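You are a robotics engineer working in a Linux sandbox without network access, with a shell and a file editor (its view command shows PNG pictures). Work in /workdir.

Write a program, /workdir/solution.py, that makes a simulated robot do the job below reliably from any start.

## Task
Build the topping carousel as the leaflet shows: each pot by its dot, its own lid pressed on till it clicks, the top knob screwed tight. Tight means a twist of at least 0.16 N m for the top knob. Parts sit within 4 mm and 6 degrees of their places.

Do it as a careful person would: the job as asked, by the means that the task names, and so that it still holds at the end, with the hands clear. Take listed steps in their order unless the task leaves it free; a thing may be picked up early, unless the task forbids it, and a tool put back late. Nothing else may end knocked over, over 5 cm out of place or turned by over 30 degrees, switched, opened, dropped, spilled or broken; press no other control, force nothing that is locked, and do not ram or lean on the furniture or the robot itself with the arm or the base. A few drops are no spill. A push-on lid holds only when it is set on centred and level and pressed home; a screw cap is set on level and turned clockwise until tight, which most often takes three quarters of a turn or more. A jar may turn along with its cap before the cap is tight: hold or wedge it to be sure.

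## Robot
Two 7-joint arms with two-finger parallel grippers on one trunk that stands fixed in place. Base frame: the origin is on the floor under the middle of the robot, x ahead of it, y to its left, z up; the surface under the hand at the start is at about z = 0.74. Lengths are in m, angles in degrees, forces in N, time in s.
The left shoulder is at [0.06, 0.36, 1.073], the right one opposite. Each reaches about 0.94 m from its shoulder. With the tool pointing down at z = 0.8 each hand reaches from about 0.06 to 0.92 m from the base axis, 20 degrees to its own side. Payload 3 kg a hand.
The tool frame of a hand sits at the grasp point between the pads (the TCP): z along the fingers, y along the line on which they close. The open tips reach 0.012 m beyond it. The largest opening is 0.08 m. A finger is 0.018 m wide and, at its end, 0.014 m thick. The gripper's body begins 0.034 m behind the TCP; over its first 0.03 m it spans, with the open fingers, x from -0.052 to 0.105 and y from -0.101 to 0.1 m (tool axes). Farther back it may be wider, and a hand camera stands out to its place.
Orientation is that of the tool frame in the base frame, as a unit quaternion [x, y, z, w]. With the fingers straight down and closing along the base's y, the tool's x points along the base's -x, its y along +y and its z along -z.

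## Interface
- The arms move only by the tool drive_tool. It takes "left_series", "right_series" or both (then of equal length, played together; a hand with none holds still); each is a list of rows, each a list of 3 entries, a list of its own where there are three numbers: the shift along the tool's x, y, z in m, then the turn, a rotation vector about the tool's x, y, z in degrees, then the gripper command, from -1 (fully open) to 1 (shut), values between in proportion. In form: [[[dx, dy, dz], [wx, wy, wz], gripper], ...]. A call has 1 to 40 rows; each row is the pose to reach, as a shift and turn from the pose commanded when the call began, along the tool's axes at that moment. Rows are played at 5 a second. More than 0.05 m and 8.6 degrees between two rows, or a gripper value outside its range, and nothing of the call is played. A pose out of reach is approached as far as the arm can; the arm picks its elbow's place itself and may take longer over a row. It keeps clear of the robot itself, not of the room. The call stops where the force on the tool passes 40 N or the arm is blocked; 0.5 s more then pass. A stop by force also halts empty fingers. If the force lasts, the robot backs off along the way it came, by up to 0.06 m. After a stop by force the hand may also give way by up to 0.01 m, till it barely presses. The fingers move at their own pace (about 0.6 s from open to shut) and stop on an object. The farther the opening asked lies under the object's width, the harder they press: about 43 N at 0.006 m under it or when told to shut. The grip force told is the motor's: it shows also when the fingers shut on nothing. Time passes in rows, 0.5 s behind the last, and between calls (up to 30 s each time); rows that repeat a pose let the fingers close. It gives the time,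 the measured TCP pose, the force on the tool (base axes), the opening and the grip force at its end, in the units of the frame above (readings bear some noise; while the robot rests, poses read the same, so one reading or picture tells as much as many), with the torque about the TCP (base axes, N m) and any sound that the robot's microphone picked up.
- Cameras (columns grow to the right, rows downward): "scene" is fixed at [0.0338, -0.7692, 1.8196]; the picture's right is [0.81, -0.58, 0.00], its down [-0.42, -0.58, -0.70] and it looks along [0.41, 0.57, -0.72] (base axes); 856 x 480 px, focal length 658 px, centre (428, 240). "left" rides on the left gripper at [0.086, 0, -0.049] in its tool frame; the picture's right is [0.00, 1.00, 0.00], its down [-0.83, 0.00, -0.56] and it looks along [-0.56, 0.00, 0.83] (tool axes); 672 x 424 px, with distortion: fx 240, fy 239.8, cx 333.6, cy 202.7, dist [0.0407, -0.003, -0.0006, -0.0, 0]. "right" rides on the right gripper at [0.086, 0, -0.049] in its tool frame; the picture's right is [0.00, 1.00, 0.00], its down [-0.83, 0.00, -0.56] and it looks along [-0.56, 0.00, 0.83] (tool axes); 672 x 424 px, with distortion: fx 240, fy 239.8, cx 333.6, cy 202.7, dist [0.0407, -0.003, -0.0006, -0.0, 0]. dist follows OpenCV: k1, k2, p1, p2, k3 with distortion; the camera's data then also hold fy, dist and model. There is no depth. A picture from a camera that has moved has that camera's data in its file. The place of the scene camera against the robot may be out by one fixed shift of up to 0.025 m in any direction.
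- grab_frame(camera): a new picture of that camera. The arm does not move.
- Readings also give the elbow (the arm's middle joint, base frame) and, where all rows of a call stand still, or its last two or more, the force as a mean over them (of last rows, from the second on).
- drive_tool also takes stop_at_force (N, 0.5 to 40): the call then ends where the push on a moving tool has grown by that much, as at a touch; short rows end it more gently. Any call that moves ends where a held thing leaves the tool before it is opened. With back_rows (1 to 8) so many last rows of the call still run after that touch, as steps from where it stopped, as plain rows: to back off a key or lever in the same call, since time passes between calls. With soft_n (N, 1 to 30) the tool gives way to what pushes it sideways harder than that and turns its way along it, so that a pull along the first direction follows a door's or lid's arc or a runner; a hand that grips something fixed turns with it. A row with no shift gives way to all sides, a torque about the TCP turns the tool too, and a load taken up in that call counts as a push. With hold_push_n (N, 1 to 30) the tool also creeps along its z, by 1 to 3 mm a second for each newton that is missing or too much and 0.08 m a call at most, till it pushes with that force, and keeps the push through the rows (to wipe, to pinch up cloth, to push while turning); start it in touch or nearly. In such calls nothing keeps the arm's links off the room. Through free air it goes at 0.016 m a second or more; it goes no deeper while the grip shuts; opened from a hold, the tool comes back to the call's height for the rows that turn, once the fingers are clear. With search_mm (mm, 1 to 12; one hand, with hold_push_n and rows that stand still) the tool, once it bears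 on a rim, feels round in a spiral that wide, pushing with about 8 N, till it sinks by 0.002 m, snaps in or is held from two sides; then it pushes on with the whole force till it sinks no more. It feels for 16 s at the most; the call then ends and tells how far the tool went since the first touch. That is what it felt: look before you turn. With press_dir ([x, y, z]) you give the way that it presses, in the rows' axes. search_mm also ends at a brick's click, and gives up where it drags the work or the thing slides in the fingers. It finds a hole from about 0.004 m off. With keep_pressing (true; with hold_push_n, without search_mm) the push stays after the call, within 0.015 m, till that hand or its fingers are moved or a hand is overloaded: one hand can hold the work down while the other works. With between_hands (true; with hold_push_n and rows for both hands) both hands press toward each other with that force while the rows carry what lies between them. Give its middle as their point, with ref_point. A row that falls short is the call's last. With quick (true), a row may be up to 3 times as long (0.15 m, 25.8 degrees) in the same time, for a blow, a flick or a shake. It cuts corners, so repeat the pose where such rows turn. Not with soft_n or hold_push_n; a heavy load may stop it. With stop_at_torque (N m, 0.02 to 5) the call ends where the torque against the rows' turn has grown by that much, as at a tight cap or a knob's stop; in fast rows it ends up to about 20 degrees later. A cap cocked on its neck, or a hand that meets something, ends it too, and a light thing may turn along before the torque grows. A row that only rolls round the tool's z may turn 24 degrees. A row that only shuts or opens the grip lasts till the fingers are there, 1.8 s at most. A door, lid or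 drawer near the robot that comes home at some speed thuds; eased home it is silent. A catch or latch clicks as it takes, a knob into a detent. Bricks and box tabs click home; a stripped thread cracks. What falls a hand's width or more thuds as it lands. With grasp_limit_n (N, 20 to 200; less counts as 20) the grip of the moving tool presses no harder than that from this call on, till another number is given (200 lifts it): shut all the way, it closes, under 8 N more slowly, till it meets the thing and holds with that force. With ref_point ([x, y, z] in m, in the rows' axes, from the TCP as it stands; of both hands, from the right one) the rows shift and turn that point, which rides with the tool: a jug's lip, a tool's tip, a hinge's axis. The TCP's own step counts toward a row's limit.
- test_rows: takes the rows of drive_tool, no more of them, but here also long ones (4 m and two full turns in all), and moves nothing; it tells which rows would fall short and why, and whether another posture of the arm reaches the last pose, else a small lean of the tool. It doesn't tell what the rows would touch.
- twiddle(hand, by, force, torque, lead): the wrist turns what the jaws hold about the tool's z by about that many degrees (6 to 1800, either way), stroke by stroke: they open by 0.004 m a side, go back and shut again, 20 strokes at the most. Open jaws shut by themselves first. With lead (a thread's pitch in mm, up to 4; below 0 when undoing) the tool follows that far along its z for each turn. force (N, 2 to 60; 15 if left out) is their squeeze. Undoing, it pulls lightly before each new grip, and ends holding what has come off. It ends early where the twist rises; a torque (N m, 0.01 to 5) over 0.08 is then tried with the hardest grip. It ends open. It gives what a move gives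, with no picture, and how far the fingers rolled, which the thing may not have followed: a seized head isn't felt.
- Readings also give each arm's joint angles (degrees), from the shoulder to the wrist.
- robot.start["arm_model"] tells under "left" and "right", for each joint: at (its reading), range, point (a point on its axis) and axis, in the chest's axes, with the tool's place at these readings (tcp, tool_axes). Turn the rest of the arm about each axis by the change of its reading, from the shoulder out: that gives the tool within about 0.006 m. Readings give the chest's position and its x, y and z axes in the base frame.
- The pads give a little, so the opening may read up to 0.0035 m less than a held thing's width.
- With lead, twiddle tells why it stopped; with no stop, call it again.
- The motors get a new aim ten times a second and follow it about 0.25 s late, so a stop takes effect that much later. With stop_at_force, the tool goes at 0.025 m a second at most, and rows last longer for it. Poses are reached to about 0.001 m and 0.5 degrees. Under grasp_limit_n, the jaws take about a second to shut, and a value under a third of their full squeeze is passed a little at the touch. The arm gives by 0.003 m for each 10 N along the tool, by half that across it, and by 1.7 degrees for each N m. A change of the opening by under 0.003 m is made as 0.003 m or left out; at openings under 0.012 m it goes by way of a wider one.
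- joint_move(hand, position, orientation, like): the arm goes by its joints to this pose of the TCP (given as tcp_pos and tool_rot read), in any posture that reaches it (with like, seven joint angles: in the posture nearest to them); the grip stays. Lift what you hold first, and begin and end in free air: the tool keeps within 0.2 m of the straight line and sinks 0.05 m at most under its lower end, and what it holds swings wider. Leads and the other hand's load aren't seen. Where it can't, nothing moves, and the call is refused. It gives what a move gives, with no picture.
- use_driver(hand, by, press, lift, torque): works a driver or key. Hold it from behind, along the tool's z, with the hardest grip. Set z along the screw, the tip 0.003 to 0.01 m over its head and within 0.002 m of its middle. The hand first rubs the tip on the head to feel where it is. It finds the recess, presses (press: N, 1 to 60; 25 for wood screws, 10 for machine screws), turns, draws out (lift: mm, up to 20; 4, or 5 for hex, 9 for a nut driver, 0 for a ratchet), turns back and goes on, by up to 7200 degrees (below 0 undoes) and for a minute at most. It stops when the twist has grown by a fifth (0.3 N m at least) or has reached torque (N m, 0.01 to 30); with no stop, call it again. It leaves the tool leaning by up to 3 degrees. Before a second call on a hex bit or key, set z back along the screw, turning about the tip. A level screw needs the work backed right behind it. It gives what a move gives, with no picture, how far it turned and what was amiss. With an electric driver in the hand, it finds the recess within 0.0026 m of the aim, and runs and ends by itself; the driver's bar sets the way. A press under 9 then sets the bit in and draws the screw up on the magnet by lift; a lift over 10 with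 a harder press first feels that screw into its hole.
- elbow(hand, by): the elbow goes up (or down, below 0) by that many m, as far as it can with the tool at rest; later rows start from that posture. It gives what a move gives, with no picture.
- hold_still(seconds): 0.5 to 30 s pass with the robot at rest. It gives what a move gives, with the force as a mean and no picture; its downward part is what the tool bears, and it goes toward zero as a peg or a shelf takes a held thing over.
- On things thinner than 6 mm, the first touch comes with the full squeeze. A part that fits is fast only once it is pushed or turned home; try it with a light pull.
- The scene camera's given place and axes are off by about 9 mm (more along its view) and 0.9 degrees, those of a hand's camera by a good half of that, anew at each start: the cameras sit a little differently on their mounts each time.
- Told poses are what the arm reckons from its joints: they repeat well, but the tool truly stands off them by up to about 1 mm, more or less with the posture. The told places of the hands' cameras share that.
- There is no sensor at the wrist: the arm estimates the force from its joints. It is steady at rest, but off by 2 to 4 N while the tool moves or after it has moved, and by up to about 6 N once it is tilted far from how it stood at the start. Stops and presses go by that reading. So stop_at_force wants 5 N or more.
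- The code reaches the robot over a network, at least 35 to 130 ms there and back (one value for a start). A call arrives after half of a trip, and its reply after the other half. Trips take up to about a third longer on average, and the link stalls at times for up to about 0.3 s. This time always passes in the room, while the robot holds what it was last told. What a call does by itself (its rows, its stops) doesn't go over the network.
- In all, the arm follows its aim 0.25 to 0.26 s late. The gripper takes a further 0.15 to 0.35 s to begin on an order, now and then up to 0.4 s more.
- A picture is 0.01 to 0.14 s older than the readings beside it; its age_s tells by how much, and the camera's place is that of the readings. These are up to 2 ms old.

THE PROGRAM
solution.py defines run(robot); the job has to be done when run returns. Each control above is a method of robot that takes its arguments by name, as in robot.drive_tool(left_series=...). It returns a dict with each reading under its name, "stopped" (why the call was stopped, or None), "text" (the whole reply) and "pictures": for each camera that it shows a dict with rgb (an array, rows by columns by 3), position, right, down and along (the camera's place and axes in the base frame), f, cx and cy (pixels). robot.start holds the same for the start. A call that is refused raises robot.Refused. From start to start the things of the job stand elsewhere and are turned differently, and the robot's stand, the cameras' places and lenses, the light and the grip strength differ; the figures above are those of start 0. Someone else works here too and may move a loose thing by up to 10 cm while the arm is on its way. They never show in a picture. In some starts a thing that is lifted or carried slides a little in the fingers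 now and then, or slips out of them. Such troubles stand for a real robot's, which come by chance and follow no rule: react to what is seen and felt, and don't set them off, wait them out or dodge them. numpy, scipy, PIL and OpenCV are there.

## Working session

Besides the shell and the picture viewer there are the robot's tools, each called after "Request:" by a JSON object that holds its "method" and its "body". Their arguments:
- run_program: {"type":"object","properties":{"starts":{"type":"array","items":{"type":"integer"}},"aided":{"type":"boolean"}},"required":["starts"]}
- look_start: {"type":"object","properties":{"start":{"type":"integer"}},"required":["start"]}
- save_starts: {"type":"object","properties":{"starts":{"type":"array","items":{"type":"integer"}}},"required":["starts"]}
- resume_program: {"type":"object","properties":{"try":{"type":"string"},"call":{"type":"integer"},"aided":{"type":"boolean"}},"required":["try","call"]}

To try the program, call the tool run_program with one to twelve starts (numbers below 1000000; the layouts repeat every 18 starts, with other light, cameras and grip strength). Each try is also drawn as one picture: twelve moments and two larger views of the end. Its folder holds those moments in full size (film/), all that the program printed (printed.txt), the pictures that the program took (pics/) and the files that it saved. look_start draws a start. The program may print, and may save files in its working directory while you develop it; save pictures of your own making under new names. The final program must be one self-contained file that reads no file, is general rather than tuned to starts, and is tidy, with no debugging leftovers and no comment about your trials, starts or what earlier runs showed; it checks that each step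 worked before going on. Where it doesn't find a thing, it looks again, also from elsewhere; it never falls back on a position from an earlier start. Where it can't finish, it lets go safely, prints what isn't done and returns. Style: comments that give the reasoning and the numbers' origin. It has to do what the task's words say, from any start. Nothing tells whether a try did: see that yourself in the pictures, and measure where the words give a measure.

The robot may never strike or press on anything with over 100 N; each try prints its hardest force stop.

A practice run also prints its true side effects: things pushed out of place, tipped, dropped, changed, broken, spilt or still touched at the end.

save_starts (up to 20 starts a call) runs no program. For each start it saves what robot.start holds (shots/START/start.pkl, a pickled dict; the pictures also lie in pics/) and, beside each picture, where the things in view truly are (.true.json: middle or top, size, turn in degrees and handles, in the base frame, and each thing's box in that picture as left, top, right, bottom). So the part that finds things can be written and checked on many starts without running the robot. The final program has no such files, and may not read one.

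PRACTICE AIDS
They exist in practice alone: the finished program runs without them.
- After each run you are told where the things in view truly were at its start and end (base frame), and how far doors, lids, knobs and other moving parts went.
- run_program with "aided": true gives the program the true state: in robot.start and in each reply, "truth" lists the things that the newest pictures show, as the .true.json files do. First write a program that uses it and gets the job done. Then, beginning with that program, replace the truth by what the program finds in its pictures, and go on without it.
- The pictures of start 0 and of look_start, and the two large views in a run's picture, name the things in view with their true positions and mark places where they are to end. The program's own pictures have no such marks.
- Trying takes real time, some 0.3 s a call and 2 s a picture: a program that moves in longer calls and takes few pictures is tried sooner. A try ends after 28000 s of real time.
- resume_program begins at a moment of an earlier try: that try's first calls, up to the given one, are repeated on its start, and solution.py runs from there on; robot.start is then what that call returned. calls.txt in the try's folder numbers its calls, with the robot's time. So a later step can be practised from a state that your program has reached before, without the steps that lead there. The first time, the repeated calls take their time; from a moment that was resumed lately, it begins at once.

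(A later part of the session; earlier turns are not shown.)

```bash
cd /workdir; cat dev/src/40_arm* dev/src/50_table* | head -330
```

```text
# ---------------------------------------------------------------------------- moving

SAG = 0.02               # a thing can slide this far down between the pads before it drops out
# Where a hand waits while the other one works, and its yaw there.
PARKING = {"left": (np.array([0.33, 0.47, 1.15]), 0), "right": (np.array([0.33, -0.55, 1.15]), -20)}


class Chain:
    """An arm's joints, to judge poses before the arm is sent there."""

    def __init__(self, model, chest):
        self.at, self.range = np.radians(model["at"]), np.array(model["range"], float)
        self.points = np.array(model["point"]) + chest
        self.axes = np.array(model["axis"]) / np.linalg.norm(model["axis"], axis=1)[:, None]
        self.cross = np.cross(np.eye(3), self.axes[:, None])
        self.tcp = np.array(model["tcp"]) + chest
        self.tool = Rotation.from_matrix(np.transpose(model["tool_axes"])).as_matrix()
        self.shoulder, self.sense = self.points[0], -np.sign(self.axes[0, 2])

    def forward(self, angles):
        turn, shift = np.tile(np.eye(3), (len(angles), 1, 1)), np.zeros((len(angles), 3))
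        points, axes = [], []
        for point, axis, cross, angle in zip(self.points, self.axes, self.cross, (angles - self.at).T):
            points.append(turn @ point + shift)
            axes.append(turn @ axis)
            angle = angle[:, None, None]
            turn = turn @ (np.eye(3) + np.sin(angle) * cross + (1 - np.cos(angle)) * (cross @ cross))
            shift = points[-1] - turn @ point
        return turn @ self.tcp + shift, turn @ self.tool, np.stack(points, 1), np.stack(axes, 1)

    def solve(self, tcps, yaws, tools):
        """How strained the arm is at each pose (infinite if out of reach), and its joints'
        angles there, with the elbow straight up."""
        azimuth = np.arctan2(*(tcps - self.shoulder).T[1::-1])
        angles = np.tile(np.radians([0, 30, 0, 110, 0, 50, 0]), (len(tcps), 1))
        angles[:, 0], angles[:, 6] = -self.sense * azimuth, self.sense * (np.radians(yaws) - azimuth)
        for damping in [1e-3] * 7 + [3e-5] * 7:
            tcp, tool, points, axes = self.forward(angles)
            # A radian counts as 0.2 m, the length of hand and wrist.
            twist = Rotation.from_matrix(tools @ tool.transpose(0, 2, 1)).as_rotvec()
            error = np.c_[tcps - tcp, 0.2 * twist]
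            slopes = np.concatenate([np.cross(axes, tcp[:, None] - points), 0.2 * axes], 2)
            slopes[:, 2] = 0
            normal = slopes.transpose(0, 2, 1) @ slopes + damping * np.eye(6)
            change = (slopes @ np.linalg.solve(normal, error[..., None]))[..., 0]
            angles += change / np.maximum(1, abs(change).max(1) / 0.4)[:, None]
            angles[:, 3] = np.maximum(angles[:, 3], np.radians(28))
        angles = np.degrees(angles)
        # The controller stops stretching 27 degrees short of the elbow's end. Elsewhere it may
        # pick a slightly different posture, so strain begins well before a joint's end.
        spare = np.minimum(angles - self.range[:, 0] - [8, 8, 0, 28, 8, 8, 8], self.range[:, 1] - angles - 8)
        strain = (np.maximum([37, 27, 0, 28, 37, 32, 39] - spare, 0) ** 2).sum(1) / 25 ** 2
        feasible = (np.linalg.norm(error, axis=1) < 0.002) & (spare > 0).all(1)
        return np.where(feasible, strain, np.inf), angles


class Arm:
    """One arm. Rows count from the pose last commanded, which no reply tells, so it is
    tracked here as the aim."""

    def __init__(self, robot, side):
        self.robot, self.side = robot, side
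        self.chain = Chain(robot.start["arm_model"][side], np.array(robot.start["chest position"]))
        self.heard, self.parked = "", False
        # The other arm's shoulder and the middle of its parked hand.
        self.neighbour = np.array([self.chain.shoulder * [1, -1, 1],
                                   PARKING["right" if side == "left" else "left"][0] + 0.08 * UP])
        # The thing in the fingers: its place and axes in the tool frame, and the opening on it.
        self.held = self.hold = self.span = None
        self.read(robot.start)
        self.aim, self.aim_tool, self.opening = self.tcp, self.tool, OPEN
        picture = robot.start["pictures"].get(side) or self.picture()
        self.camera = Camera(picture, self.tcp, self.tool)

    def read(self, reply):
        self.tcp = np.array(reply[f"{self.side}_tcp_pos"])
        self.tool = Rotation.from_quat(reply[f"{self.side}_tool_rot"]).as_matrix()
        self.width = reply[f"{self.side}_width"]
        self.force = np.array(reply[f"{self.side}_contact_force"])
        self.joints = reply[f"{self.side}_joint angles"]
        self.heard += str(reply.get("heard") or "")
        if self.held:
            self.held.pos = self.tcp + self.tool @ self.hold[0]
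            self.held.rot = self.tool @ self.hold[1]

    def take(self, thing):
        """From now on the thing rides with the tool, as it lies now."""
        self.held, self.span = thing, self.width
        self.hold = (thing.pos - self.tcp) @ self.tool, self.tool.T @ thing.rot

    def load(self):
        """Points on the held thing, in the tool frame. One whose pose is in doubt may hang lower."""
        if not self.held:
            return np.zeros((0, 3))
        points = self.hold[0] + self.held.shape.skin @ self.hold[1].T
        return np.vstack([points, points - SAG * self.tool[2]]) if self.held.doubted else points

    def tcp_for(self, place, tool=None):
        """Where the TCP has to be to put the held thing's underside at this place."""
        return place - (self.aim_tool if tool is None else tool) @ self.hold[0]

    def picture(self):
        return self.robot.grab_frame(camera=self.side)["pictures"][self.side]

    def look(self):
        return View(self.picture(), self.camera, self.width)

    def angles(self):
        """Yaw and pitch of the aim. The yaw counts on past 180 as the last joint does."""
        rough = bearing(self.aim - self.chain.shoulder) + self.chain.sense * self.joints[6]
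        yaw = rough + wrap(bearing(self.aim_tool[:, 1]) - 90 - rough)
        return yaw, np.degrees(np.arcsin(self.aim_tool[:, 2] @ heading(yaw)))

    def pose(self):
        return np.array([*self.aim, *self.angles()])

    def order(self, control, **arguments):
        try:
            reply = getattr(self.robot, control)(**arguments)
        except self.robot.Refused as refusal:
            raise Trouble(f"the robot refused: {refusal}") from refusal
        self.read(reply)
        return reply

    def move(self, place=None, yaw=None, pitch=None, opening=None, step=0.045, rest=0, via=(), **options):
        """Go in straight lines, then stay for some rows. True if a touch ended the move."""
        start, goal = self.pose(), self.pose()
        for part, value in ((slice(3), place), (3, yaw), (4, pitch)):
            goal[part] = start[part] if value is None else value
        self.opening = self.opening if opening is None else opening
        self.parked = False
        poses = []
        for a, b in itertools.pairwise([start, *via, goal]):
            # A row may turn 8.6 degrees; 7 leaves room to take out a small sideways lean.
            count = int(max(np.linalg.norm((b - a)[:3]) / step, np.linalg.norm((b - a)[3:]) / 7)) + 1
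            poses.extend(np.linspace(a, b, count + 1)[1:])
        poses = np.array(poses + [goal] * rest)
        while len(poses):
            # A call takes 40 rows, and its turns have to stay under half a turn.
            count = (np.linalg.norm(poses[:40, 3:] - poses[0, 3:], axis=1) < 150).sum()
            if self.play(poses[:count], options):
                return True
            poses = poses[count:]
        return False

    def play(self, poses, options):
        origin, tools = self.aim, tool_rotation(poses[:, 3], poses[:, 4])
        turns = Rotation.from_matrix(self.aim_tool.T @ tools).as_rotvec(degrees=True)
        grip = float(np.clip(1 - 2 * self.opening / OPEN, -1, 1))
        rows = [[shift.tolist(), turn.tolist(), grip]
                for shift, turn in zip((poses[:, :3] - origin) @ self.aim_tool, turns)]
        reply = self.order("drive_tool", **{f"{self.side}_series": rows}, **options)
        note(self, reply, poses[-1], options)  # DBG
        stopped = reply["stopped"]
        short = "out of reach" in reply["text"] and np.linalg.norm(self.tcp - poses[-1, :3]) > 0.003
        self.aim, self.aim_tool = poses[-1, :3], tools[-1]
        if stopped and "row's line" in stopped:
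            along = (self.aim - origin) / (np.linalg.norm(self.aim - origin) + 1e-9)
            self.aim = origin + along * (along @ (self.tcp - origin))
        elif stopped or short or "search_mm" in options:
            self.aim, self.aim_tool = self.tcp, self.tool
        else:
            self.follow_reading()
        if self.held and self.width < self.span - 0.006:
            self.held.doubted, self.held = True, None
            raise Trouble("it slipped out of the fingers")
        if short:
            raise Trouble("a pose was out of reach")
        if stopped and not options:
            raise Trouble(stopped)
        return bool(stopped)

    def straighten(self, place, yaw):
        """Go there by the joints and end with the elbow up. Under rows it wanders round, and
        near the shoulder it can flip over, until a joint is at its end."""
        tool = tool_rotation([yaw], [0])
        angles = self.chain.solve(np.array([place]), [yaw], tool)[1][0]
        self.order("joint_move", hand=self.side, position=list(place), like=angles.tolist(),
                   orientation=Rotation.from_matrix(tool[0]).as_quat().tolist())
        self.aim, self.aim_tool = np.array(place), tool[0]
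        self.follow_reading()
        note("straighten", self.side, self.joints)  # DBG

    def follow_reading(self):
        """The tool scatters by 0.5 mm about the commanded pose, so a reading corrects the aim
        only in part, unless they differ by much more, as they do after a push."""
        gap = self.tcp - self.aim
        turn = Rotation.from_matrix(self.tool @ self.aim_tool.T).as_rotvec()
        self.aim = self.aim + gap * (1 if np.linalg.norm(gap) > 0.003 else 0.15)
        turn *= 1 if np.linalg.norm(turn) > np.radians(2) else 0.15
        self.aim_tool = Rotation.from_rotvec(turn).as_matrix() @ self.aim_tool

    def lower(self, z, step=0.0015, force=6):
        """Lower the held thing's underside to z, or till it touches. Contacts are stiff
        (3.3 N a mm) and a stop comes 0.3 s late, hence the short steps."""
        return self.move(self.tcp_for(at_height(self.aim + self.aim_tool @ self.hold[0], z)),
                         step=step, stop_at_force=force)

    def rise(self, by):
        self.move(self.aim + by * UP, step=0.025, rest=1)

    def twiddle(self, degrees, torque):
        """Turn the knob down its M8 thread (1.25 mm a turn). True if it would go no farther:
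        the twist reached that torque, or the pads slipped, as they do from about 0.35 N m on."""
        reply = self.order("twiddle", hand=self.side, by=degrees, force=30, torque=torque, lead=1.25)
        self.aim, self.aim_tool, self.opening = self.tcp, self.tool, self.width
        note("twiddle", self.tcp, self.width, reply.get("fingers rolled"), reply["stopped"], reply.get("heard"), reply[f"{self.side}_torque"], reply["text"][-200:].split("strokes")[-1].replace("\n", "|"))  # DBG
        stopped = reply["stopped"]
        if stopped and "torque" not in stopped and "too hard" not in stopped:
            raise Trouble(stopped)
        return bool(stopped)

    def let_go(self):
        """Open no wider than it takes: the neighbours are close."""
        self.held = None
        self.move(opening=self.span + CLEARANCE, rest=2)

    def body(self, poses, width):
        """For poses (x, y, z, yaw, pitch): the strain, and points all over hand, load and forearm."""
        tools = tool_rotation(poses[:, 3], poses[:, 4])
        strain, angles = self.chain.solve(poses[:, :3], poses[:, 3], tools)
        joints, axes = self.chain.forward(np.radians(angles))[2:]
        pads_shut = finger_boxes(width - CLEARANCE)[[0, 3]]
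        own = np.vstack([surface([*finger_boxes(width), *pads_shut], 0.006), BODY, self.load()])
        back = axes[:, 4] * self.chain.sense
        wrist = np.stack([np.cross(axes[:, 5], back), axes[:, 5], back], 1)
        points = np.hstack([poses[:, None, :3] + own @ tools.transpose(0, 2, 1),
                            joints[:, 4:5] + FOREARM @ wrist, joints[:, 3:4] + 0.08 * HALF_BALL])
        # Shoulder and hand are each about 0.1 m in radius, and the controller keeps a gap to them.
        near = np.linalg.norm(points[:, ::7, None] - self.neighbour, axis=3).min((1, 2))
        return strain + 8 * ramp(near, 0.2, 0.13), points


# ---------------------------------------------------------------------------- the table

TRAY_SIZES = (0.332, 0.332), (0.332, 0.312)
LEAFLET_HEIGHT, LEAFLET_LEAN = 0.27, 0.52      # it goes back 0.52 m for each m up
YAW_STEP = 10                                  # grips are chosen among yaws this far apart
# In close views, look-alikes of a part mostly have a merit under the first of these, rarely 0.09.
LIKELY, SURE = 0.055, 0.11
BERTH = 0.014                                  # a gap this wide counts as wholly safe


class Table:
    """The parts, and the room that there is between them."""

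    def __init__(self):
        kinds = [("foot", "white"), ("ring", "black"), ("turntable", "wood"), ("spacer", "black"),
                 ("tier", "wood"), ("knob", "brass"), ("bottle", "green"), ("bottle", "red"),
                 *itertools.product(("pot", "lid"), DOTS)]
        self.things = [Thing(kind, colour) for kind, colour in kinds]
        self["foot"].done = True               # it stays where it stands
        self.ground = Relief(TABLE_Z)          # the table and the trays' floors
        self.rims, self.leaflet = Relief(0), Relief(0)
        self.right_end, self.left_end, self.far_end = -2.0, 2.0, 2.0
        self.first_yaw = None

    def __getitem__(self, name):
        return next(thing for thing in self.things if thing.name == name)

    def known(self):
        return [thing for thing in self.things if thing.pos is not None]

    def level(self, place):
        return float(self.ground.at(place))

    def footing(self, points):
        """How low the fingers may go."""
        return np.maximum(self.ground.at(points), self.rims.at(points)) + 0.0015

    def rest(self, thing):
        """A fit scatters by 1 mm in height, but nothing reaches into the ground."""
        thing.pos = thing.pos + max(0, self.level(thing.pos) - thing.bottom) * UP

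    def base(self):
        """The part of the carousel that shows best where it stands and how it is turned."""
        return self["turntable" if self["turntable"].done else "foot"]

    def is_due(self, thing):
        return all(self[name].done for name in ORDER[:ORDER.index(thing.name)])

    def seat(self, thing):
        """The part that a thing goes onto, the thing's place there, and the height of the
        rim or tip that it has to get past."""
        if thing.kind == "pot":
            guide = self["turntable"]
            well = WELL_CIRCLE * heading(60 * DOTS.index(thing.colour))
            return guide, guide.to_base(well + 0.0045 * UP), guide.pos[2] + 0.014
        if thing.kind == "lid":
            guide = self[f"{thing.colour} pot"]
            return guide, guide.pos + 0.0323 * UP, guide.top
        if thing.kind == "bottle":
            # The leaflet has the red bottle over the orange pot, the green one over the red pot.
            guide = self["tier"]
            side = np.sign(guide.rot[:, 0] @ self["turntable"].rot[:, 0])
            side *= 1 if thing.colour == "red" else -1
            return guide, guide.pos + side * TIER_WELL * heading(guide.yaw) + 0.003 * UP, guide.pos[2] + 0.014
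        guide = self["tier"] if thing.kind == "knob" else self.base()
        return guide, at_height(guide.pos, TABLE_Z + STACK[thing.kind]), SPINDLE_TIP

    def turn_due(self, thing):
        """By how much a thing has to be turned on its way, and after what angle that repeats."""
        if thing.kind == "tier":               # it lies along the line from orange to red
            return self["turntable"].yaw - thing.yaw, 180
        if thing.kind == "turntable":          # it lay as the leaflet draws it
            return self.first_yaw - thing.yaw, 360
        return 0, YAW_STEP

    def seated(self, thing):
        """Whether a thing is home. Its seat holds it to 1 mm; one that has missed it stands
        0.01 m higher, or leans, which a part on the spindle can't. The tier's turn only has to
        be right once the bottles are in."""
        off = thing.pos - self.seat(thing)[1]
        turn = wrap(*self.turn_due(self["tier"])) if thing.kind in ("tier", "bottle") else 0
        note("SEATED", thing.name, (off * 1000).round(1), "tilt %.1f turn %.1f" % (thing.tilt, turn))  # DBG
        lean, swing = (30, 18) if thing.kind in STACK else (6, 4)
        return abs(off).max() < 0.005 and thing.tilt < lean and abs(turn) < swing

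    def settle(self, thing, place):
        thing.pos, thing.rot = at_height(place, self.seat(thing)[1][2]), about_z(thing.yaw)
        thing.done = True

    # ------------------------------------------------------------------------ room to move

    def read_room(self, views):
        """Find the table's ends, the trays and the leaflet."""
        floor = Floor(views)
        laid = [floor.seen(view, np.log(view.image * view.camera.gain + 1), TABLE_Z) for view in views]

        # The table's grain runs along y and stripes it every 0.02 m; walls and floor have none.
```

```bash
cd /workdir; cat dev/src/40_arm* dev/src/50_table* | tail -n +331
```

```text
        grain = np.zeros(floor.x.shape, np.float32)
        for shade, weight in laid:
            fine, coarse = (cv2.GaussianBlur(np.float32(shade.mean(2)), (0, 0), sigmaX=2, sigmaY=blur)
                            for blur in (0.6, 2.0))
            whole = cv2.erode(np.float32(weight > 0.5), np.ones((9, 9)))
            grain = np.maximum(grain, cv2.medianBlur(abs(fine - coarse), 5) * whole)
        grained = floor.smooth(np.float32(grain > 0.007), 0.012) > 0.5
        across = grained[(floor.x[:, 0] > 0.3) & (floor.x[:, 0] < 0.65)].mean(0) > 0.6
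        self.right_end, self.left_end = np.percentile(floor.y[0, across], [0, 100])
        top = self.inland(floor.points) > 0

        # The logarithm of blue over red is about -0.3 to -0.7 on the table, above 0 on a tray.
        cool = (sum((shade[..., 2] - shade[..., 0]) * weight for shade, weight in laid)
                - 0.1) / (sum(weight for _, weight in laid) + 0.1)
        slate = np.float32(ramp(cool, -0.25, 0.05) * top)
        forms = list(itertools.product(TRAY_SIZES, range(-8, 9)))
        scores = [floor.framed(slate, size, yaw) for size, yaw in forms]
        trays = [(middle, *forms[layer]) for middle, layer in floor.peaks(scores, 2, spacing=0.33, least=0.3)]
        note("trays", [(np.round(t[0], 3), *t[1:], round(float(np.max(scores, 0)[floor.near(t[0], 0.003)].max()), 2)) for t in trays])  # DBG
        for middle, size, yaw in trays:
            # A rim is 0.005 m wide, and its place is known to 0.003 m.
            for relief, more, z in ((self.ground, 0, TABLE_Z + TRAY_FLOOR),
                                    (self.rims, 0.006, TABLE_Z + TRAY_RIM), (self.rims, -0.016, 0)):
                relief.draw(cv2.boxPoints((middle, np.add(size, more), yaw)), z)

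        # The leaflet stands behind the trays, 0.2 to 0.4 cooler than the table beside it.
        back = max((cv2.boxPoints(tray)[:, 0].max() for tray in trays), default=self["foot"].pos[0] + 0.15)
        paper = (cool > np.median(cool[:, across], 1)[:, None] + 0.16) & (floor.x > back) & top
        self.far_end = floor.x.max()
        for patch in self.patches(floor, paper, 0.02):
            front = np.percentile(patch[:, 0], 1)
            sides = np.percentile(patch[patch[:, 0] < front + 0.03, 1], [0, 100]) + [-0.01, 0.01]
            self.far_end = front + LEAFLET_LEAN * LEAFLET_HEIGHT + 0.02
            for rise in np.arange(0, LEAFLET_HEIGHT, 0.01):
                strip = itertools.product((front + LEAFLET_LEAN * rise, self.far_end), sides)
                self.leaflet.draw(np.array(list(strip)), TABLE_Z + rise + 0.01)
            note("leaflet", front, sides)  # DBG
        note("room", self.right_end, self.left_end, self.far_end)  # DBG

    @staticmethod
    def patches(floor, mask, least_area):
        joined = cv2.morphologyEx(np.uint8(mask), cv2.MORPH_CLOSE, np.ones((5, 5)))
        count, labels = cv2.connectedComponents(joined)
        patches = [np.float32(floor.points[labels == i]) for i in range(1, count)]
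        return [patch for patch in patches if len(patch) * floor.STEP ** 2 > least_area]

    def inland(self, points):
        """How far places lie from the table's nearest end; its front is at x = 0.25 or nearer."""
        x, y = points[..., 0], points[..., 1]
        return np.min([x - 0.25, self.far_end - x, y - self.right_end, self.left_end - y], 0)

    def off_walls(self, points):
        """The least gap of each set of points to the walls beyond the left and the far end."""
        return np.minimum(self.left_end + 0.015 - points[..., 1], self.far_end - points[..., 0]).min(-1)

    def relief(self, skip=()):
        """The heights of all that stands on the ground."""
        relief, skip = Relief(self.leaflet.heights), [thing.name for thing in skip if thing]
        pieces = [thing.to_base(piece) for thing in self.known() if thing.name not in skip
                  for piece in thing.shape.pieces]
        for piece in sorted(pieces, key=lambda piece: piece[:, 2].max()):
            relief.draw(piece, piece[:, 2].max())
        return relief

    def judge(self, arm, poses, width, skip=()):
        """For poses (x, y, z, yaw, pitch): the arm's strain, and the least gap to anything on
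        the way down to them."""
        strain, points = arm.body(poses, width)
        z, relief, gaps = points[..., 2], self.relief(skip), np.zeros(len(poses))
        clear = np.isfinite(strain) & (z > self.footing(points)).all(1)
        for margin in (0.002, 0.004, 0.006, 0.01, BERTH):
            if clear.any():
                clear[clear] = (z[clear] > relief.widened(margin).at(points[clear]) + margin).all(1)
                gaps[clear] = margin
        return strain, np.minimum(gaps, self.off_walls(points))

    def room(self, thing, places):
        """How far places lie from all other things, the trays' rims and the table's ends."""
        bare = np.uint8(self.relief([thing]).heights + self.rims.heights == 0)
        distances = Relief(Relief.STEP * cv2.distanceTransform(bare, cv2.DIST_L2, 5))
        return np.minimum(distances.at(places), self.inland(places) - 0.02)

    def meets_turntable(self, points):
        """Which points lie in the turntable's disc, or within 0.003 m of it."""
        own = self["turntable"].to_own(points)
        radius, thickness = self["turntable"].shape.profile[1] + 0.003
        return (np.hypot(own[..., 0], own[..., 1]) < radius) & (own[..., 2] > -0.003) & (own[..., 2] < thickness)

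    def overhung(self, thing):
        """Whether a thing reaches under the turntable, so that it can't be lifted straight up."""
        skin, underside = thing.to_base(thing.shape.skin), TABLE_Z + STACK["turntable"]
        below = skin[skin[:, 2] < underside - 0.005]
        return self["turntable"].done and self.meets_turntable(below * [1, 1, 0] + underside * UP).any()

    def free_spots(self, thing, wish, away_from=()):
        """Flat places with room for the thing and the fingers, those near the wish first."""
        spots = np.array(list(itertools.product(np.arange(0.3, 1, 0.02), np.arange(-0.7, 1, 0.02))))
        room = self.room(thing, spots) - thing.shape.radius
        cost = np.where(room > 0.01, np.linalg.norm(spots - wish, axis=1) - 3 * np.minimum(room, 0.08), np.inf)
        for place in away_from:
            cost[np.linalg.norm(spots - place[:2], axis=1) < 0.11 + thing.shape.height] = np.inf
        found = []
        while len(found) < 10 and np.isfinite(cost).any():
            spot = spots[cost.argmin()]
            found.append(at_height(spot, self.level(spot)))
            cost[np.linalg.norm(spots - spot, axis=1) < 0.07] = np.inf
        return found

    # ------------------------------------------------------------------------ following things

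    def slack(self, thing):
        """How far a thing may be off, along and about x, y and z."""
        spin = 5 * (thing.kind in FLAT)
        if thing.done or thing.plumb and abs(thing.pos[2] - self.level(thing.pos)) < 0.005:
            return 0.004, 0.004, 0.0015, 0, 0, spin
        return 0.004, 0.004, 0.003, 4, 4, 4

    def confirm(self, views, thing, span, slack=None, turns=(0,), lifts=(0,)):
        """Fit a thing that should be about where it was last known. False if it is not there."""
        before = thing.pos, thing.rot
        align(views, thing, span, self.known(), turns, lifts, step=max(0.0015, span / 25))
        adjust(views, [thing], slack or self.slack(thing), self.known())
        edges, colour = evidence(views, thing, self.known())
        note("confirm", thing.name, thing.pos, ((thing.pos - before[0]) * 1000).round(1), "yaw %.1f tilt %.1f e %.2f c %.2f" % (thing.yaw, thing.tilt, edges, colour))  # DBG
        if edges > SEEN + 0.1 * (colour < 0.3):     # colours fade in the hand's shadow
            thing.doubted = False
            return True
        thing.pos, thing.rot = before
        return False

    def confirm_base(self, views):
        """Follow the carousel: its turntable spins at a touch, and the whole may be moved."""
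        base = self.base()
        pos, rot = base.pos, base.rot
        spins = base.kind == "turntable"
        slack = (0.004, 0.004, 0, 0, 0, 5 * spins)
        for span, turns in ((0.005, range(-6, 7, 2)), (0.11, range(-30, 30, 4))):
            if self.confirm(views, base, span, slack, turns if spins else (0,)):
                break
        else:
            return False
        if spins:
            self.read_dots(views)
        self["foot"].doubted = False
        turn = base.rot @ rot.T
        for thing in self.known():
            if thing.done and thing is not base:
                thing.pos, thing.rot = base.pos + turn @ (thing.pos - pos), turn @ thing.rot
        if self["tier"].done:
            self.confirm_tier(views)
        return True

    def confirm_tier(self, views):
        """Follow the tier. Even under the tight knob it is free to turn, and one bottle alone
        tips it by 3 degrees."""
        tier = self["tier"]
        bottles = [thing for thing in self.known() if thing.kind == "bottle" and thing.done]
        tip = 3 * sum(np.sign(tier.to_own(bottle.pos)[0]) for bottle in bottles)
        tier.rot = Rotation.from_euler("ZY", [tier.yaw, tip], degrees=True).as_matrix()
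        seen = self.confirm(views, tier, 0.0015, (0.002, 0.002, 0.001, 0, 0, 5), range(-20, 21, 2))
        for bottle in bottles:
            self.settle(bottle, self.seat(bottle)[1])
        return seen

    def watch(self, view, skip=()):
        """Mark loose things that lie in plain view and yet show neither edges nor colour there."""
        for thing in self.known():
            loose = not thing.done or thing.kind in ("pot", "bottle")
            steep = apart(view.eye, thing.pos) < 1.5 * (view.eye[2] - thing.top)
            if loose and steep and thing not in skip and thing.in_plain_view(view, self.known()):
                if max(evidence([view], thing, self.known())) < SEEN:
                    note("doubt", thing.name, evidence([view], thing, self.known()))  # DBG
                    thing.doubted = True

    def search(self, views, things):
        """Find things that stand upright on the ground, anywhere that the views show."""
        floor, trials = Floor(views), []
        for thing in things:
            thing.pos = None
        allowed = (self.inland(floor.points) > 0) & (self.relief().at(floor.points) < TABLE_Z + 0.01)
        for thing in things:
            for place, yaw in floor.standing(thing, allowed):
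                trial = thing.put(at_height(place, self.level(place)), about_z(yaw))
                near = [view for view in views if apart(view.eye, place) < 1.2 * (view.eye[2] - TABLE_Z)]
                turns = {"tier": range(-9, 10, 3), "turntable": range(0, 60, 4)}.get(thing.kind, [0])
                # Shadows draw the colour's peak away from a black part.
                align(near, trial, 0.039 if thing.colour == "black" else 0.018, self.known(), turns, step=0.003)
                align(near, trial, 0.002, self.known(), step=0.001)
                edges, colour = evidence(near, trial, self.known())
                note("  trial", thing.name, trial.pos, "e %.2f c %.2f" % (edges, colour))  # DBG
                if edges > SEEN and colour > 0.3:
                    trials.append(((edges - 0.15) * np.sqrt(colour), thing, trial, near))
        for _, thing, trial, near in sorted(trials, key=lambda entry: -entry[0]):
            clash = any(apart(other.pos, trial.pos) < 0.8 * (other.shape.profile[0, 0] + trial.shape.profile[0, 0])
                        for other in self.known())
            if thing.pos is None and not clash:
                thing.pos, thing.rot, thing.doubted = trial.pos, trial.rot, False
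                adjust(near, [thing], self.slack(thing), self.known(), reaches=(2.5, 1.5))
                if thing.kind == "turntable":
                    self.read_dots(near)
                note("found", thing.name, thing.pos, thing.yaw, _)  # DBG

    def merit(self, views, trial, others, surface):
        """By how much a pose explains the pictures better than chance would; 0 if nothing bears it."""
        edges, colour = evidence(views, trial, others)
        skin = trial.to_base(trial.shape.skin)
        borne = ((skin[:, 2] - surface.at(skin)).min() < 0.006
                 and (skin[:, 2] - self.ground.at(skin)).min() > -0.004)
        # Heavy ballast favours the pose that shows the most.
        merit = ((snugness(views, trial, others) - SEEN)
                 * evidence(views, trial, others, ballast=40 * len(views))[0])
        if trial.tilt < 0.01:                  # a fit that is free to lean always does a little better
            merit *= 1.25
        note("  trial", trial.name, trial.to_base(trial.shape.height / 2 * UP), "tilt %.0f e %.2f c %.2f m %.3f" % (trial.tilt, edges, colour, merit * ramp(colour, 0.1, 0.4)), borne and self.inland(trial.pos) > 0)  # DBG
        return merit * ramp(colour, 0.1, 0.4) * (edges > SEEN + 0.05 and borne and self.inland(trial.pos) > 0)

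    def search_fallen(self, views, thing):
        """Find a thing that may stand, lie or lean on anything, or have dropped into its seat,
        and return the merit of the pose found."""
        def nearest(place):
            return sorted(views, key=lambda view: np.linalg.norm(view.eye - place))[:4]

        # From afar, three kinds look alike at both ends. A lid most likely faces as it did before.
        alike = thing.kind in ("ring", "lid", "spacer")
        facing = thing.rot[:, 2] + UP / 2 if thing.kind == "lid" else UP
        others = [other for other in self.known() if other is not thing]
        surface = Relief(np.maximum(self.relief([thing]).heights, self.ground.heights))
        floor, support = Floor(views), surface.widened(0.006)
        heights = np.where(self.inland(floor.points) > 0, surface.at(floor.points), np.inf)
        spins = {"tier": range(0, 180, 15), "turntable": range(0, 60, 15)}.get(thing.kind, [0])
        tilts = range(0, 46 if thing.kind in FLAT else 91 if alike else 181, 15)
        turns = [Rotation.from_rotvec(tilt * heading(azimuth), degrees=True).as_matrix() @ about_z(spin)
                 for tilt in tilts for spin in spins for azimuth
                 in np.linspace(0, 360, max(1, round(24 * np.sin(np.radians(tilt)))), endpoint=False)]
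        starts = [[thing.put(place - z * turn[:, 2], turn) for turn in turns for _, z in thing.shape.core]
                  for place in floor.blobs(thing, others, heights)]
        if self.is_due(thing):
            starts.insert(0, [thing.put(self.seat(thing)[1], about_z(spin)) for spin in spins])

        self.search(views, [thing])
        best = 0.0 if thing.pos is None else self.merit(nearest(thing.pos), thing, others, support)
        for count, poses in enumerate(starts):
            if count > 1 and best > SURE:
                break
            near = nearest(poses[0].pos)
            scores = [align(near, pose, 0.012, others, lifts=np.arange(-0.012, 0.013, 0.004), step=0.003)
                      for pose in poses]
            # Round outlines fit a blob best at first, so each kind of rest gets its turn.
            ranked = [poses[index] for index in np.argsort(scores)[::-1]]
            lying = [pose for pose in ranked[5:] if abs(pose.tilt - 90) < 20]
            for trial in ranked[:5] + lying[:4] + [pose for pose in ranked[5:] if pose.plumb][:2]:
                lean = 0 if trial.plumb else 15
                adjust(near, [trial], (0.01, 0.01, 0.01, lean, lean, 15), others, (5, 4, 3, 2, 1.5, 1.5))
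                merit = self.merit(near, trial, others, support)
                if merit > best:
                    thing.pos, thing.rot, best = trial.pos, trial.rot, merit
        if best <= 0:
            thing.pos = None
            return 0
        if alike and thing.rot[:, 2] @ facing < 0:
            thing.turn_over()
        if thing.tilt < 4 and abs(thing.pos[2] - self.level(thing.pos)) < 0.004:
            thing.rot = about_z(thing.yaw)
        if thing.kind == "turntable":
            self.read_dots(views)
        note("fallen", thing.name, thing.pos, thing.rot[:, 2], "tilt %.0f m %.3f" % (thing.tilt, best))  # DBG
        return best

    def read_dots(self, views):
        """Check the turntable's yaw by the colours of its dots: its outline repeats every
        60 degrees, and its rim and hub match at any yaw."""
        turntable, turns = self["turntable"], np.arange(0, 360, 4)
        track = turntable.to_base([DOT_CIRCLE * heading(turn) + 0.014 * UP for turn in turns])
        votes = np.zeros((len(DOTS), len(turns)))
        for view in views:
            shown = view.sees(track) & turntable.in_the_open(track, view, self.known())
            votes += [view.sample(view.paint(colour), view.project(track)) * shown for colour in DOTS]
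        # Neighbouring dots lie 15 steps apart, and each is 5 steps wide.
        scores = sum(np.roll(vote, step - 15 * index)
                     for index, vote in enumerate(votes) for step in range(-2, 3)) / 5
        note("dots", round(scores[0], 1), turns[scores.argmax()], round(scores.max(), 1))  # DBG
        if scores.max() > scores[0] + 1:
            turntable.rot = turntable.rot @ about_z(turns[scores.argmax()])
            align(views, turntable, 0.003, self.known(), range(-8, 9, 2), step=0.001)
            adjust(views, [turntable], (0.004, 0.004, 0, 0, 0, 5), self.known())
```

```bash
cd /workdir; head -350 dev/src/60_job*
```

```text
# ---------------------------------------------------------------------------- the job

LOOK_HEIGHT = 1.1        # at this height the hand is clear of everything on the table
HOVER = 0.075            # from this far above a grip the camera sees the part past the fingers
TIGHT = 0.35             # N m: the 0.16 asked, and twice the scatter of the arm's estimate
PULL = 0.055             # a lid's width: so far a thing is drawn from under the turntable
TRIES = 12
YAWS = np.arange(-230.0, 231, YAW_STEP)        # all that the last joint allows

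# Pitches at which a part can be put in its place, best first. The spindle stands 0.155 m out of
# the foot, so for the low parts the hand leans and lets it pass between palm and camera.
PITCHES = {"ring": (-40,), "turntable": (-40,), "spacer": (-40,), "knob": (0,), "tier": (0, 15, 30),
           "pot": (0, -15, 15, 30), "lid": (0, -15, 15), "bottle": (0, 20, 30, 42)}
TABLE_PITCHES = (0, 20, -20, 30, -35, 42, -48)
SHALLOWS = (0, 0.4, 0.7, 1)
LEAN_RANGE = (-68, 22)   # beyond these pitches the hand meets the table before a low part does
SPINDLE_ROOM = 0.095     # so much of the spindle may stand above the TCP of the leaning hand

# Where to try a seat next, in steps of about its play. A picture tells least about the distance
# along the camera's view, the first axis here.
NUDGES = ((0, 0, 0), (-1, 0, 0), (1, 0, 0), (0, 1, 0), (0, -1, 0), (-2, 0, 0), (-1.3, 1.3, 0), (-1.3, -1.3, 0), (2, 0, 0))

Grip = collections.namedtuple("Grip", "arm yaw pitch shallow end_yaw")


def stand_off(load, pitch):
    """How high the TCP is when the load (points in the tool frame) is down, or the hand nearly."""
    up = tool_rotation(0, pitch)[2]
    return max(-(load @ up).min(), 0.004 - (BODY @ up).min())


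def cheapest_lanes(tolls, stride, lane):
    """The way through rows of tolls, from middle lane to middle lane, that costs the least."""
    lanes = np.arange(tolls.shape[1])
    change = abs(lanes - lanes[:, None])
    length = np.where(change <= 2, np.hypot(stride, lane * change), np.inf)
    total, sources = np.where(lanes == lanes.mean(), 0, np.inf), []
    for behind, ahead in itertools.pairwise(tolls):
        options = total + length * (behind + ahead[:, None])
        sources.append(options.argmin(1))
        total = options.min(1)
    way = [len(lanes) // 2]
    for source in sources[::-1]:
        way.append(source[way[-1]])
    return total[way[0]], way[::-1]


class Job:
    def __init__(self, robot):
        self.table = Table()
        self.arms = [Arm(robot, "left"), Arm(robot, "right")]
        self.tried = collections.defaultdict(list)     # the grips used on each part so far
        self.came_from = []                    # where the held part stood, if on the ground

    # ------------------------------------------------------------------------ getting about

    def route(self, arm, start, goal):
        """Poses between two others that clear everything.

        A load is carried low and round other things rather than over them, so that it
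        comes to little harm should it slip.
        """
        table, stride = self.table, 0.022 if arm.held else 0.04
        relief = table.relief([arm.held]).widened(BERTH)
        relief.heights = np.max([relief.heights, table.ground.heights, table.rims.heights], 0)
        count = int(max(apart(start, goal) / stride, np.linalg.norm((goal - start)[3:]) / 7)) + 2
        along = np.linspace(0, 1, count)
        # A short way with a wide turn may need the hand to draw in, rather than to step aside.
        across = bearing(goal - start) + 90 if apart(start, goal) > 0.15 else bearing(goal[:3] - arm.chain.shoulder)
        aside = np.outer(0.02 * np.arange(-12, 13), [*heading(across), 0, 0])
        ways = []
        for turning in ((0, 1), (0, 0.6), (0.4, 1)):       # turn all the way, early or late
            share = np.column_stack([along] * 3 + [ramp(along, *turning)] * 2)
            poses = ((start + share * (goal - start))[:, None] + aside).reshape(-1, 5)
            strain, points = arm.body(poses, max(arm.width, arm.opening))
            climb = (relief.at(points) + BERTH - points[..., 2]).max(1)
            if arm.held:
                fall = poses[:, 2] + climb - stand_off(arm.load(), start[4]) - TABLE_Z
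                tolls = 1 + 40 * fall + 2 * (relief.at(poses) > TABLE_Z + 0.006) + 100 * (table.inland(poses) < 0.05)
            else:
                climb = np.maximum(climb, 0)
                tolls = 1 + 10 * climb
            tolls += 30 * ramp(strain, 1, 5) + 300 * ramp(table.off_walls(points), BERTH, 0)
            poses[:, 2] += climb
            cost, lanes = cheapest_lanes(tolls.reshape(count, -1), max(apart(start, goal) / count, 0.01), 0.02)
            ways.append((cost, poses.reshape(count, -1, 5)[np.arange(count), lanes]))
            if cost < 2.1 * max(apart(start, goal), 0.01 * count):     # nothing is in the way
                break
        way = min(ways, key=lambda entry: entry[0])[1]
        way[[0, -1], 2] = np.maximum(way[[0, -1], 2], [start[2], goal[2]])
        # Each height holds for the neighbouring poses too, and is reached by a slope.
        steps = np.maximum(abs(np.arange(count) - np.arange(count)[:, None]) - 1, 0)
        way[:, 2] = (way[:, 2] - 1.2 * stride * steps).max(1)
        note("route", arm.side, "cost %.2f top %.3f low %.3f aside %.2f n %d" % (min(w[0] for w in ways), way[:, 2].max(), way[:, 2].min(), abs((way[:, :2] - start[:2]) @ aside[-1, :2]).max() / 0.24, count))  # DBG
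        return way

    def travel(self, arm, place, yaw, pitch, opening=None):
        start, goal = arm.pose(), np.array([*place, yaw, pitch])
        way = self.route(arm, start, goal)
        if opening is not None and arm.aim[2] < way[0, 2] - 0.002:     # get clear before the jaws move
            arm.move(way[0, :3], rest=1)
        # The arm rounds corners, so it rests for a row at the top of a climb or descent.
        arm.move(place, yaw, pitch, opening, 0.035 if arm.held else 0.048, rest=1, via=[way[0], *way, way[-1]])

    def park(self, arm):
        """Draw a hand back to its own side, out of the other arm's way."""
        place, yaw = PARKING[arm.side]
        if not arm.parked:
            try:
                self.travel(arm, place, yaw, 0)
            except Trouble:
                arm.rise(max(0, LOOK_HEIGHT - arm.aim[2]))
            if abs(arm.joints[2]) > 10 or apart(arm.aim, place) > 0.01:
                arm.straighten(place, yaw)
            arm.parked = True

    def take_turn(self, arm):
        """Park the other hand, and this one too if its elbow has wandered far."""
        for other in self.arms:
            if other is not arm or abs(arm.joints[2]) > 40:
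                self.park(other)

    def view_from(self, arm, eye, yaw, pitch):
        """Take a picture with the camera about there; a view cut short is still a view."""
        with contextlib.suppress(Trouble):
            self.travel(arm, eye - tool_rotation(yaw, pitch) @ arm.camera.eye_in_tool, yaw, pitch, OPEN)
        return arm.look()

    def view_of(self, arm, place, distance, yaw, pitch):
        """A picture with this place in its middle, from nearby if the arm can't get just there."""
        eye = place - distance * tool_rotation(yaw, pitch) @ arm.camera.axes_in_tool[:, 2]
        inward = -heading(bearing(eye - arm.chain.shoulder))
        eyes = eye + np.array([back * inward + rise * UP for rise in (0, 0.05, 0.1, 0.15)
                               for back in (0, 0.05, -0.05, 0.1, -0.1, 0.15, 0.2, 0.25, 0.3)])
        tcps = eyes - tool_rotation(yaw, pitch) @ arm.camera.eye_in_tool
        strain, gaps = self.table.judge(arm, np.c_[tcps - 0.03 * UP, [[yaw, pitch]] * len(tcps)], OPEN)
        cost = np.linalg.norm(eyes - eye, axis=1) + 0.03 * strain + (gaps < BERTH)
        return self.view_from(arm, eyes[cost.argmin()], yaw, pitch) if cost.min() < 1 else arm.look()

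    # ------------------------------------------------------------------------ finding things

    def overview(self, arm):
        """Three pictures from high over the arm's half of the table. The fingers hide one
        side of each, so the camera faces three ways."""
        self.take_turn(arm)
        side = arm.chain.sense
        middle = 0.42 if side > 0 else -0.15
        return [self.view_from(arm, np.array([x, middle + side * y, z]), -side * yaw, pitch)
                for x, y, z, yaw, pitch in ((0.52, -0.02, 1.25, 0, -28), (0.62, 0.03, 1.22, 85, -25),
                                            (0.72, -0.1, 1.2, 160, -30))]

    def calibrate(self, arm, anchor):
        """Learn a camera's tint and seat from views of one large part, and return the views."""
        side, camera = arm.chain.sense, arm.camera
        for _ in range(3):
            camera.forget()
            views = self.overview(arm)
            camera.balance(views)
            self.table.search(views, [anchor])
            if anchor.pos is None:
                continue
            # Close views at other leans tell the camera's shift from its turn.
            sight = anchor.pos + [0, 0 if side > 0 else -0.12, 0.02]
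            views += [self.view_of(arm, sight + offset * heading(90 - side * yaw), distance, -side * yaw, pitch)
                      for offset, distance, yaw, pitch in ((0.04, 0.33, 130, -5), (-0.04, 0.3, 70, -38),
                                                           (0.05, 0.33, 30, 5), (-0.05, 0.3, -25, -20))]
            for reaches in ((12, 9, 6, 4), (3, 2, 1.5)):
                adjust(views, [anchor], (0.02, 0.02, 0.002, 0, 0, 5), (), reaches, camera)
            note("seat", arm.side, camera.shift * 1000, Rotation.from_matrix(camera.turn).as_rotvec(degrees=True), np.round([evidence([v], anchor)[0] for v in views], 2))  # DBG
            # If a view disagrees, the part was moved between the pictures.
            if all(evidence([view], anchor)[0] > 0.3 for view in views if anchor.in_plain_view(view, ())):
                camera.doubt = 0.003
                for view in views:
                    view.refresh()
                return views
        raise Trouble(f"the {anchor.name} is not to be made out")

    def survey(self):
        """Look over the table with each hand, calibrate both cameras and find every part."""
        table, (left, right) = self.table, self.arms
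        for arm in self.arms:
            arm.move(at_height(arm.aim, max(arm.aim[2], LOOK_HEIGHT)))
        views = self.calibrate(right, table["foot"]) + self.calibrate(left, table["turntable"])
        table.read_dots(views)
        table.first_yaw = table["turntable"].yaw
        table.read_room(views)
        table.search(views, [thing for thing in table.things if thing.pos is None])
        # With many flat parts on known levels in the fit, the cameras' seats come out better.
        for arm in self.arms:
            own = [view for view in views if view.camera is arm.camera]
            flat = [thing for thing in table.known() if thing.kind not in ("knob", "spacer", "bottle")
                    and min(apart(view.eye, thing.pos) for view in own) < 0.25]
            for thing in flat:
                thing.pos[2] = table.level(thing.pos)
            adjust(own, flat, (0.004, 0.004, 0, 0, 0, 5), table.known(), (2.5, 2, 1.5, 1.5), arm.camera)
            arm.camera.doubt = 0.0005
            note("seat", arm.side, arm.camera.shift * 1000, Rotation.from_matrix(arm.camera.turn).as_rotvec(degrees=True))  # DBG

    def look_at(self, place):
        """Pictures of a place from three sides, by the nearer hand."""
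        arm = min(self.arms, key=lambda arm: apart(arm.chain.shoulder, place))
        self.take_turn(arm)
        facing, side = bearing(place - arm.chain.shoulder), arm.chain.sense
        return [self.view_of(arm, at_height(place, TABLE_Z + 0.03), 0.33, facing - side * yaw, pitch)
                for yaw, pitch in ((-30, -10), (60, -15), (150, -15))]

    def find(self, thing):
        """Look for a thing where it was last known, then over the whole table."""
        note("find", thing.name)  # DBG
        table, was_done = self.table, thing.done
        if thing.kind == "foot":
            if not table.confirm_base(self.look_at(thing.pos)):
                raise Trouble("the carousel is not to be made out")
            return
        thing.done, best = False, (LIKELY, None, thing.rot)
        for afar in (thing.pos is None, True):
            if afar:
                table.search_fallen([view for arm in self.arms for view in self.overview(arm)], thing)
            place = (table.base() if thing.pos is None else thing).pos
            views = self.look_at(place)
            if apart(place, table.base().pos) < 0.2 and thing.kind != "turntable":
                table.confirm_base(views)
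            merit = table.search_fallen(views, thing)
            for view in views:
                table.watch(view, [thing])
            if merit > best[0]:
                best = merit, thing.pos, thing.rot
            if merit > SURE:                   # a weaker match counts only if the table has no better
                break
        _, thing.pos, thing.rot = best
        thing.doubted = False
        if thing.pos is None:
            raise Trouble("it is nowhere to be seen")
        # A part that has dropped into its seat can stay, unless it has to click or be screwed.
        may_stay = was_done or thing.kind not in ("lid", "knob")
        if may_stay and table.is_due(thing) and table.seated(thing):
            table.settle(thing, thing.pos)

    # ------------------------------------------------------------------------ choosing a grip

    def costs(self, arm, tcps, yaws, pitch, width, skip, hover=HOVER):
        """For each yaw, how awkward it is to come down to a pose (infinite: impossible)."""
        poses = np.c_[tcps + np.zeros((len(yaws), 3)), yaws, np.full(len(yaws), pitch)]
        strain, gaps = self.table.judge(arm, poses, width + CLEARANCE, skip)
        strain += arm.chain.solve(poses[:, :3] + hover * UP, yaws, tool_rotation(yaws, pitch))[0]
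        return 0.75 * strain + np.where(gaps > 0, 6 * ramp(gaps, BERTH, 0) ** 2, np.inf)

    def taking(self, thing, arm, yaws, pitch, shallow):
        """The costs of taking a thing. Grips like those that have failed on it cost more."""
        shyness = sum(ramp(abs(yaws - grip.yaw), 50, 0) for grip in self.tried[thing.name]
                      if (grip.arm, grip.pitch) == (arm, pitch))
        return (self.costs(arm, thing.grip_point(yaws, pitch, shallow), yaws, pitch, thing.width, [thing])
                + shyness + 2 * shallow)

    def best_grip(self, thing, goal, pitches, shallows=(0,), turn=(0, YAW_STEP), hover=HOVER, skip=()):
        """The best way to take a thing and set it down at goal with one hand, if there is any."""
        yaws, foot = YAWS, self.table["foot"]
        end_yaws = yaws + wrap(turn[0], YAW_STEP)
        turns = end_yaws - yaws[:, None]
        turning = np.where(abs(wrap(turns - turn[0], turn[1])) < 1, abs(turns) / 400, np.inf)
        # Round the spindle, the camera should face the middle: it then sees the whole turntable.
        if 0.03 < apart(foot.pos, goal) < 0.1:
            turning += 0.7 * (1 - np.cos(np.radians(end_yaws - bearing(foot.pos - goal))))
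        least, best = np.inf, None
        for shallow, (rank, pitch), arm in itertools.product(shallows, enumerate(pitches), self.arms):
            if 2 * shallow + 0.7 * rank > least:
                continue
            taking = self.taking(thing, arm, yaws, pitch, shallow)
            if np.isinf(taking).all():
                continue
            tcps = thing.put(goal, np.eye(3)).grip_point(end_yaws, pitch, shallow)
            setting = self.costs(arm, tcps, end_yaws, pitch, thing.width, [thing, *skip], hover)
            total = taking[:, None] + setting + turning + 0.7 * rank + 0.3 * arm.parked
            if total.min() < least:
                first, last = np.unravel_index(total.argmin(), total.shape)
                least, best = total.min(), Grip(arm, yaws[first], pitch, shallow, end_yaws[last])
        note("grip", thing.name, best and (round(float(least), 2), best.arm.side, *np.round(best[1:], 1).tolist()))  # DBG
        return best

    def release_height(self, thing):
        """The lowest that a part's underside gets while it is held."""
        seat = self.table.seat(thing)[1]
        if thing.kind in ("ring", "turntable"):
            return max(seat[2], SPINDLE_TIP - SPINDLE_ROOM - thing.shape.grip[0] - dip(-40))
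        return seat[2]

    def hover_height(self, thing):
        """The height of a part's underside from which the camera sees its seat below it."""
        return self.table.seat(thing)[2] + (0.025 if thing.kind in STACK else 0.035)

    def grip_to_seat(self, thing):
        guide, seat, _ = self.table.seat(thing)
        goal = at_height(seat, self.release_height(thing))
        skip = [self.table["foot"]] if thing.kind in STACK else [guide] if thing.kind == "lid" else []
        return self.best_grip(thing, goal, PITCHES[thing.kind], turn=self.table.turn_due(thing),
                              hover=self.hover_height(thing) - goal[2], skip=skip)

    def landing(self, arm, thing, load, yaw, pitch, spots):
        """The first spot where the hand can set a load down at this pitch, and the yaw for it."""
        yaws = yaw + np.arange(-180, 181, YAW_STEP)
        for spot in spots:
            tcp = spot + (stand_off(load, pitch) + 0.003) * UP
            cost = self.costs(arm, tcp, yaws, pitch, thing.width, [thing])
            if cost.min() < 5:
                return spot, yaws[np.argmin(cost + abs(yaws - yaw) / 200)]
        return None

    def move_aside(self, thing, away_from=()):
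        """Set a thing on a free spot: away from some places, or else one from which it can go
        to its seat."""
        if not self.best_grip(thing, thing.pos, TABLE_PITCHES, SHALLOWS):
            return False
        middle = thing.pos[1] if away_from else (thing.pos[1] + self.table["foot"].pos[1]) / 2
        for spot in self.table.free_spots(thing, (0.45, middle), away_from):
            if away_from or self.grip_to_seat(thing.put(spot, thing.rot)):
                if grip := self.best_grip(thing, spot, TABLE_PITCHES, SHALLOWS):
                    self.pick(thing, grip)
                    self.set_down(grip.arm, spot, grip.end_yaw, grip.pitch)
                    return True
        return False

    def stand_up(self, thing, away_from=()):
        """Grip a fallen or leaning thing across its axis and turn it upright by pitching the hand.

        The hand pitches through 90 degrees at the most, so a thing that lies on its head
        goes onto its side first; one that is hemmed in is first moved as it lies.
        """
        axis, options = thing.rot[:, 2], []
        yaws = wrap(bearing(axis), YAW_STEP) + YAWS
        yaws = np.array([yaw for yaw in yaws if abs(axis @ heading(yaw + 90)) < 0.2])
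        # A thing rights itself from well within the lean at which it would topple.
        play = 0.6 * np.degrees(np.arctan2(thing.shape.profile[0, 0], thing.shape.height / 2))
        for arm, pitch, shallow in itertools.product(self.arms, (LEAN_RANGE[1], 10, -5, -20, -32, -45), SHALLOWS):
            for yaw, cost in zip(yaws, self.taking(thing, arm, yaws, pitch, shallow)):
                lean = np.degrees(np.arctan2(axis @ heading(yaw), axis[2]))
                cost += 15 * abs(axis @ heading(yaw + 90))
                for aim in (0, -90, 90, 180):
                    wanted = pitch + wrap(lean - aim)
                    miss = abs(wanted - np.clip(wanted, *LEAN_RANGE))
                    if np.isfinite(cost) and miss < (12 if aim else play):
                        options.append((cost + abs(aim) / 15 + miss / 10 + abs(wanted) / 100,
                                        Grip(arm, yaw, pitch, shallow, None), np.clip(wanted, *LEAN_RANGE)))
        spots = self.table.free_spots(thing, (0.5, thing.pos[1]), away_from)
        for _, grip, end_pitch in sorted(options, key=lambda entry: entry[0])[:12]:
            load = (thing.to_base(thing.shape.skin) - thing.grip_point(*grip[1:4])) @ tool_rotation(*grip[1:3])
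            if landing := self.landing(grip.arm, thing, load, grip.yaw, end_pitch, spots):
                note("stand up", thing.name, grip.arm.side, grip[1:], end_pitch, landing, _)  # DBG
                self.pick(thing, grip)
                self.set_down(grip.arm, *landing, end_pitch)
                return True
```

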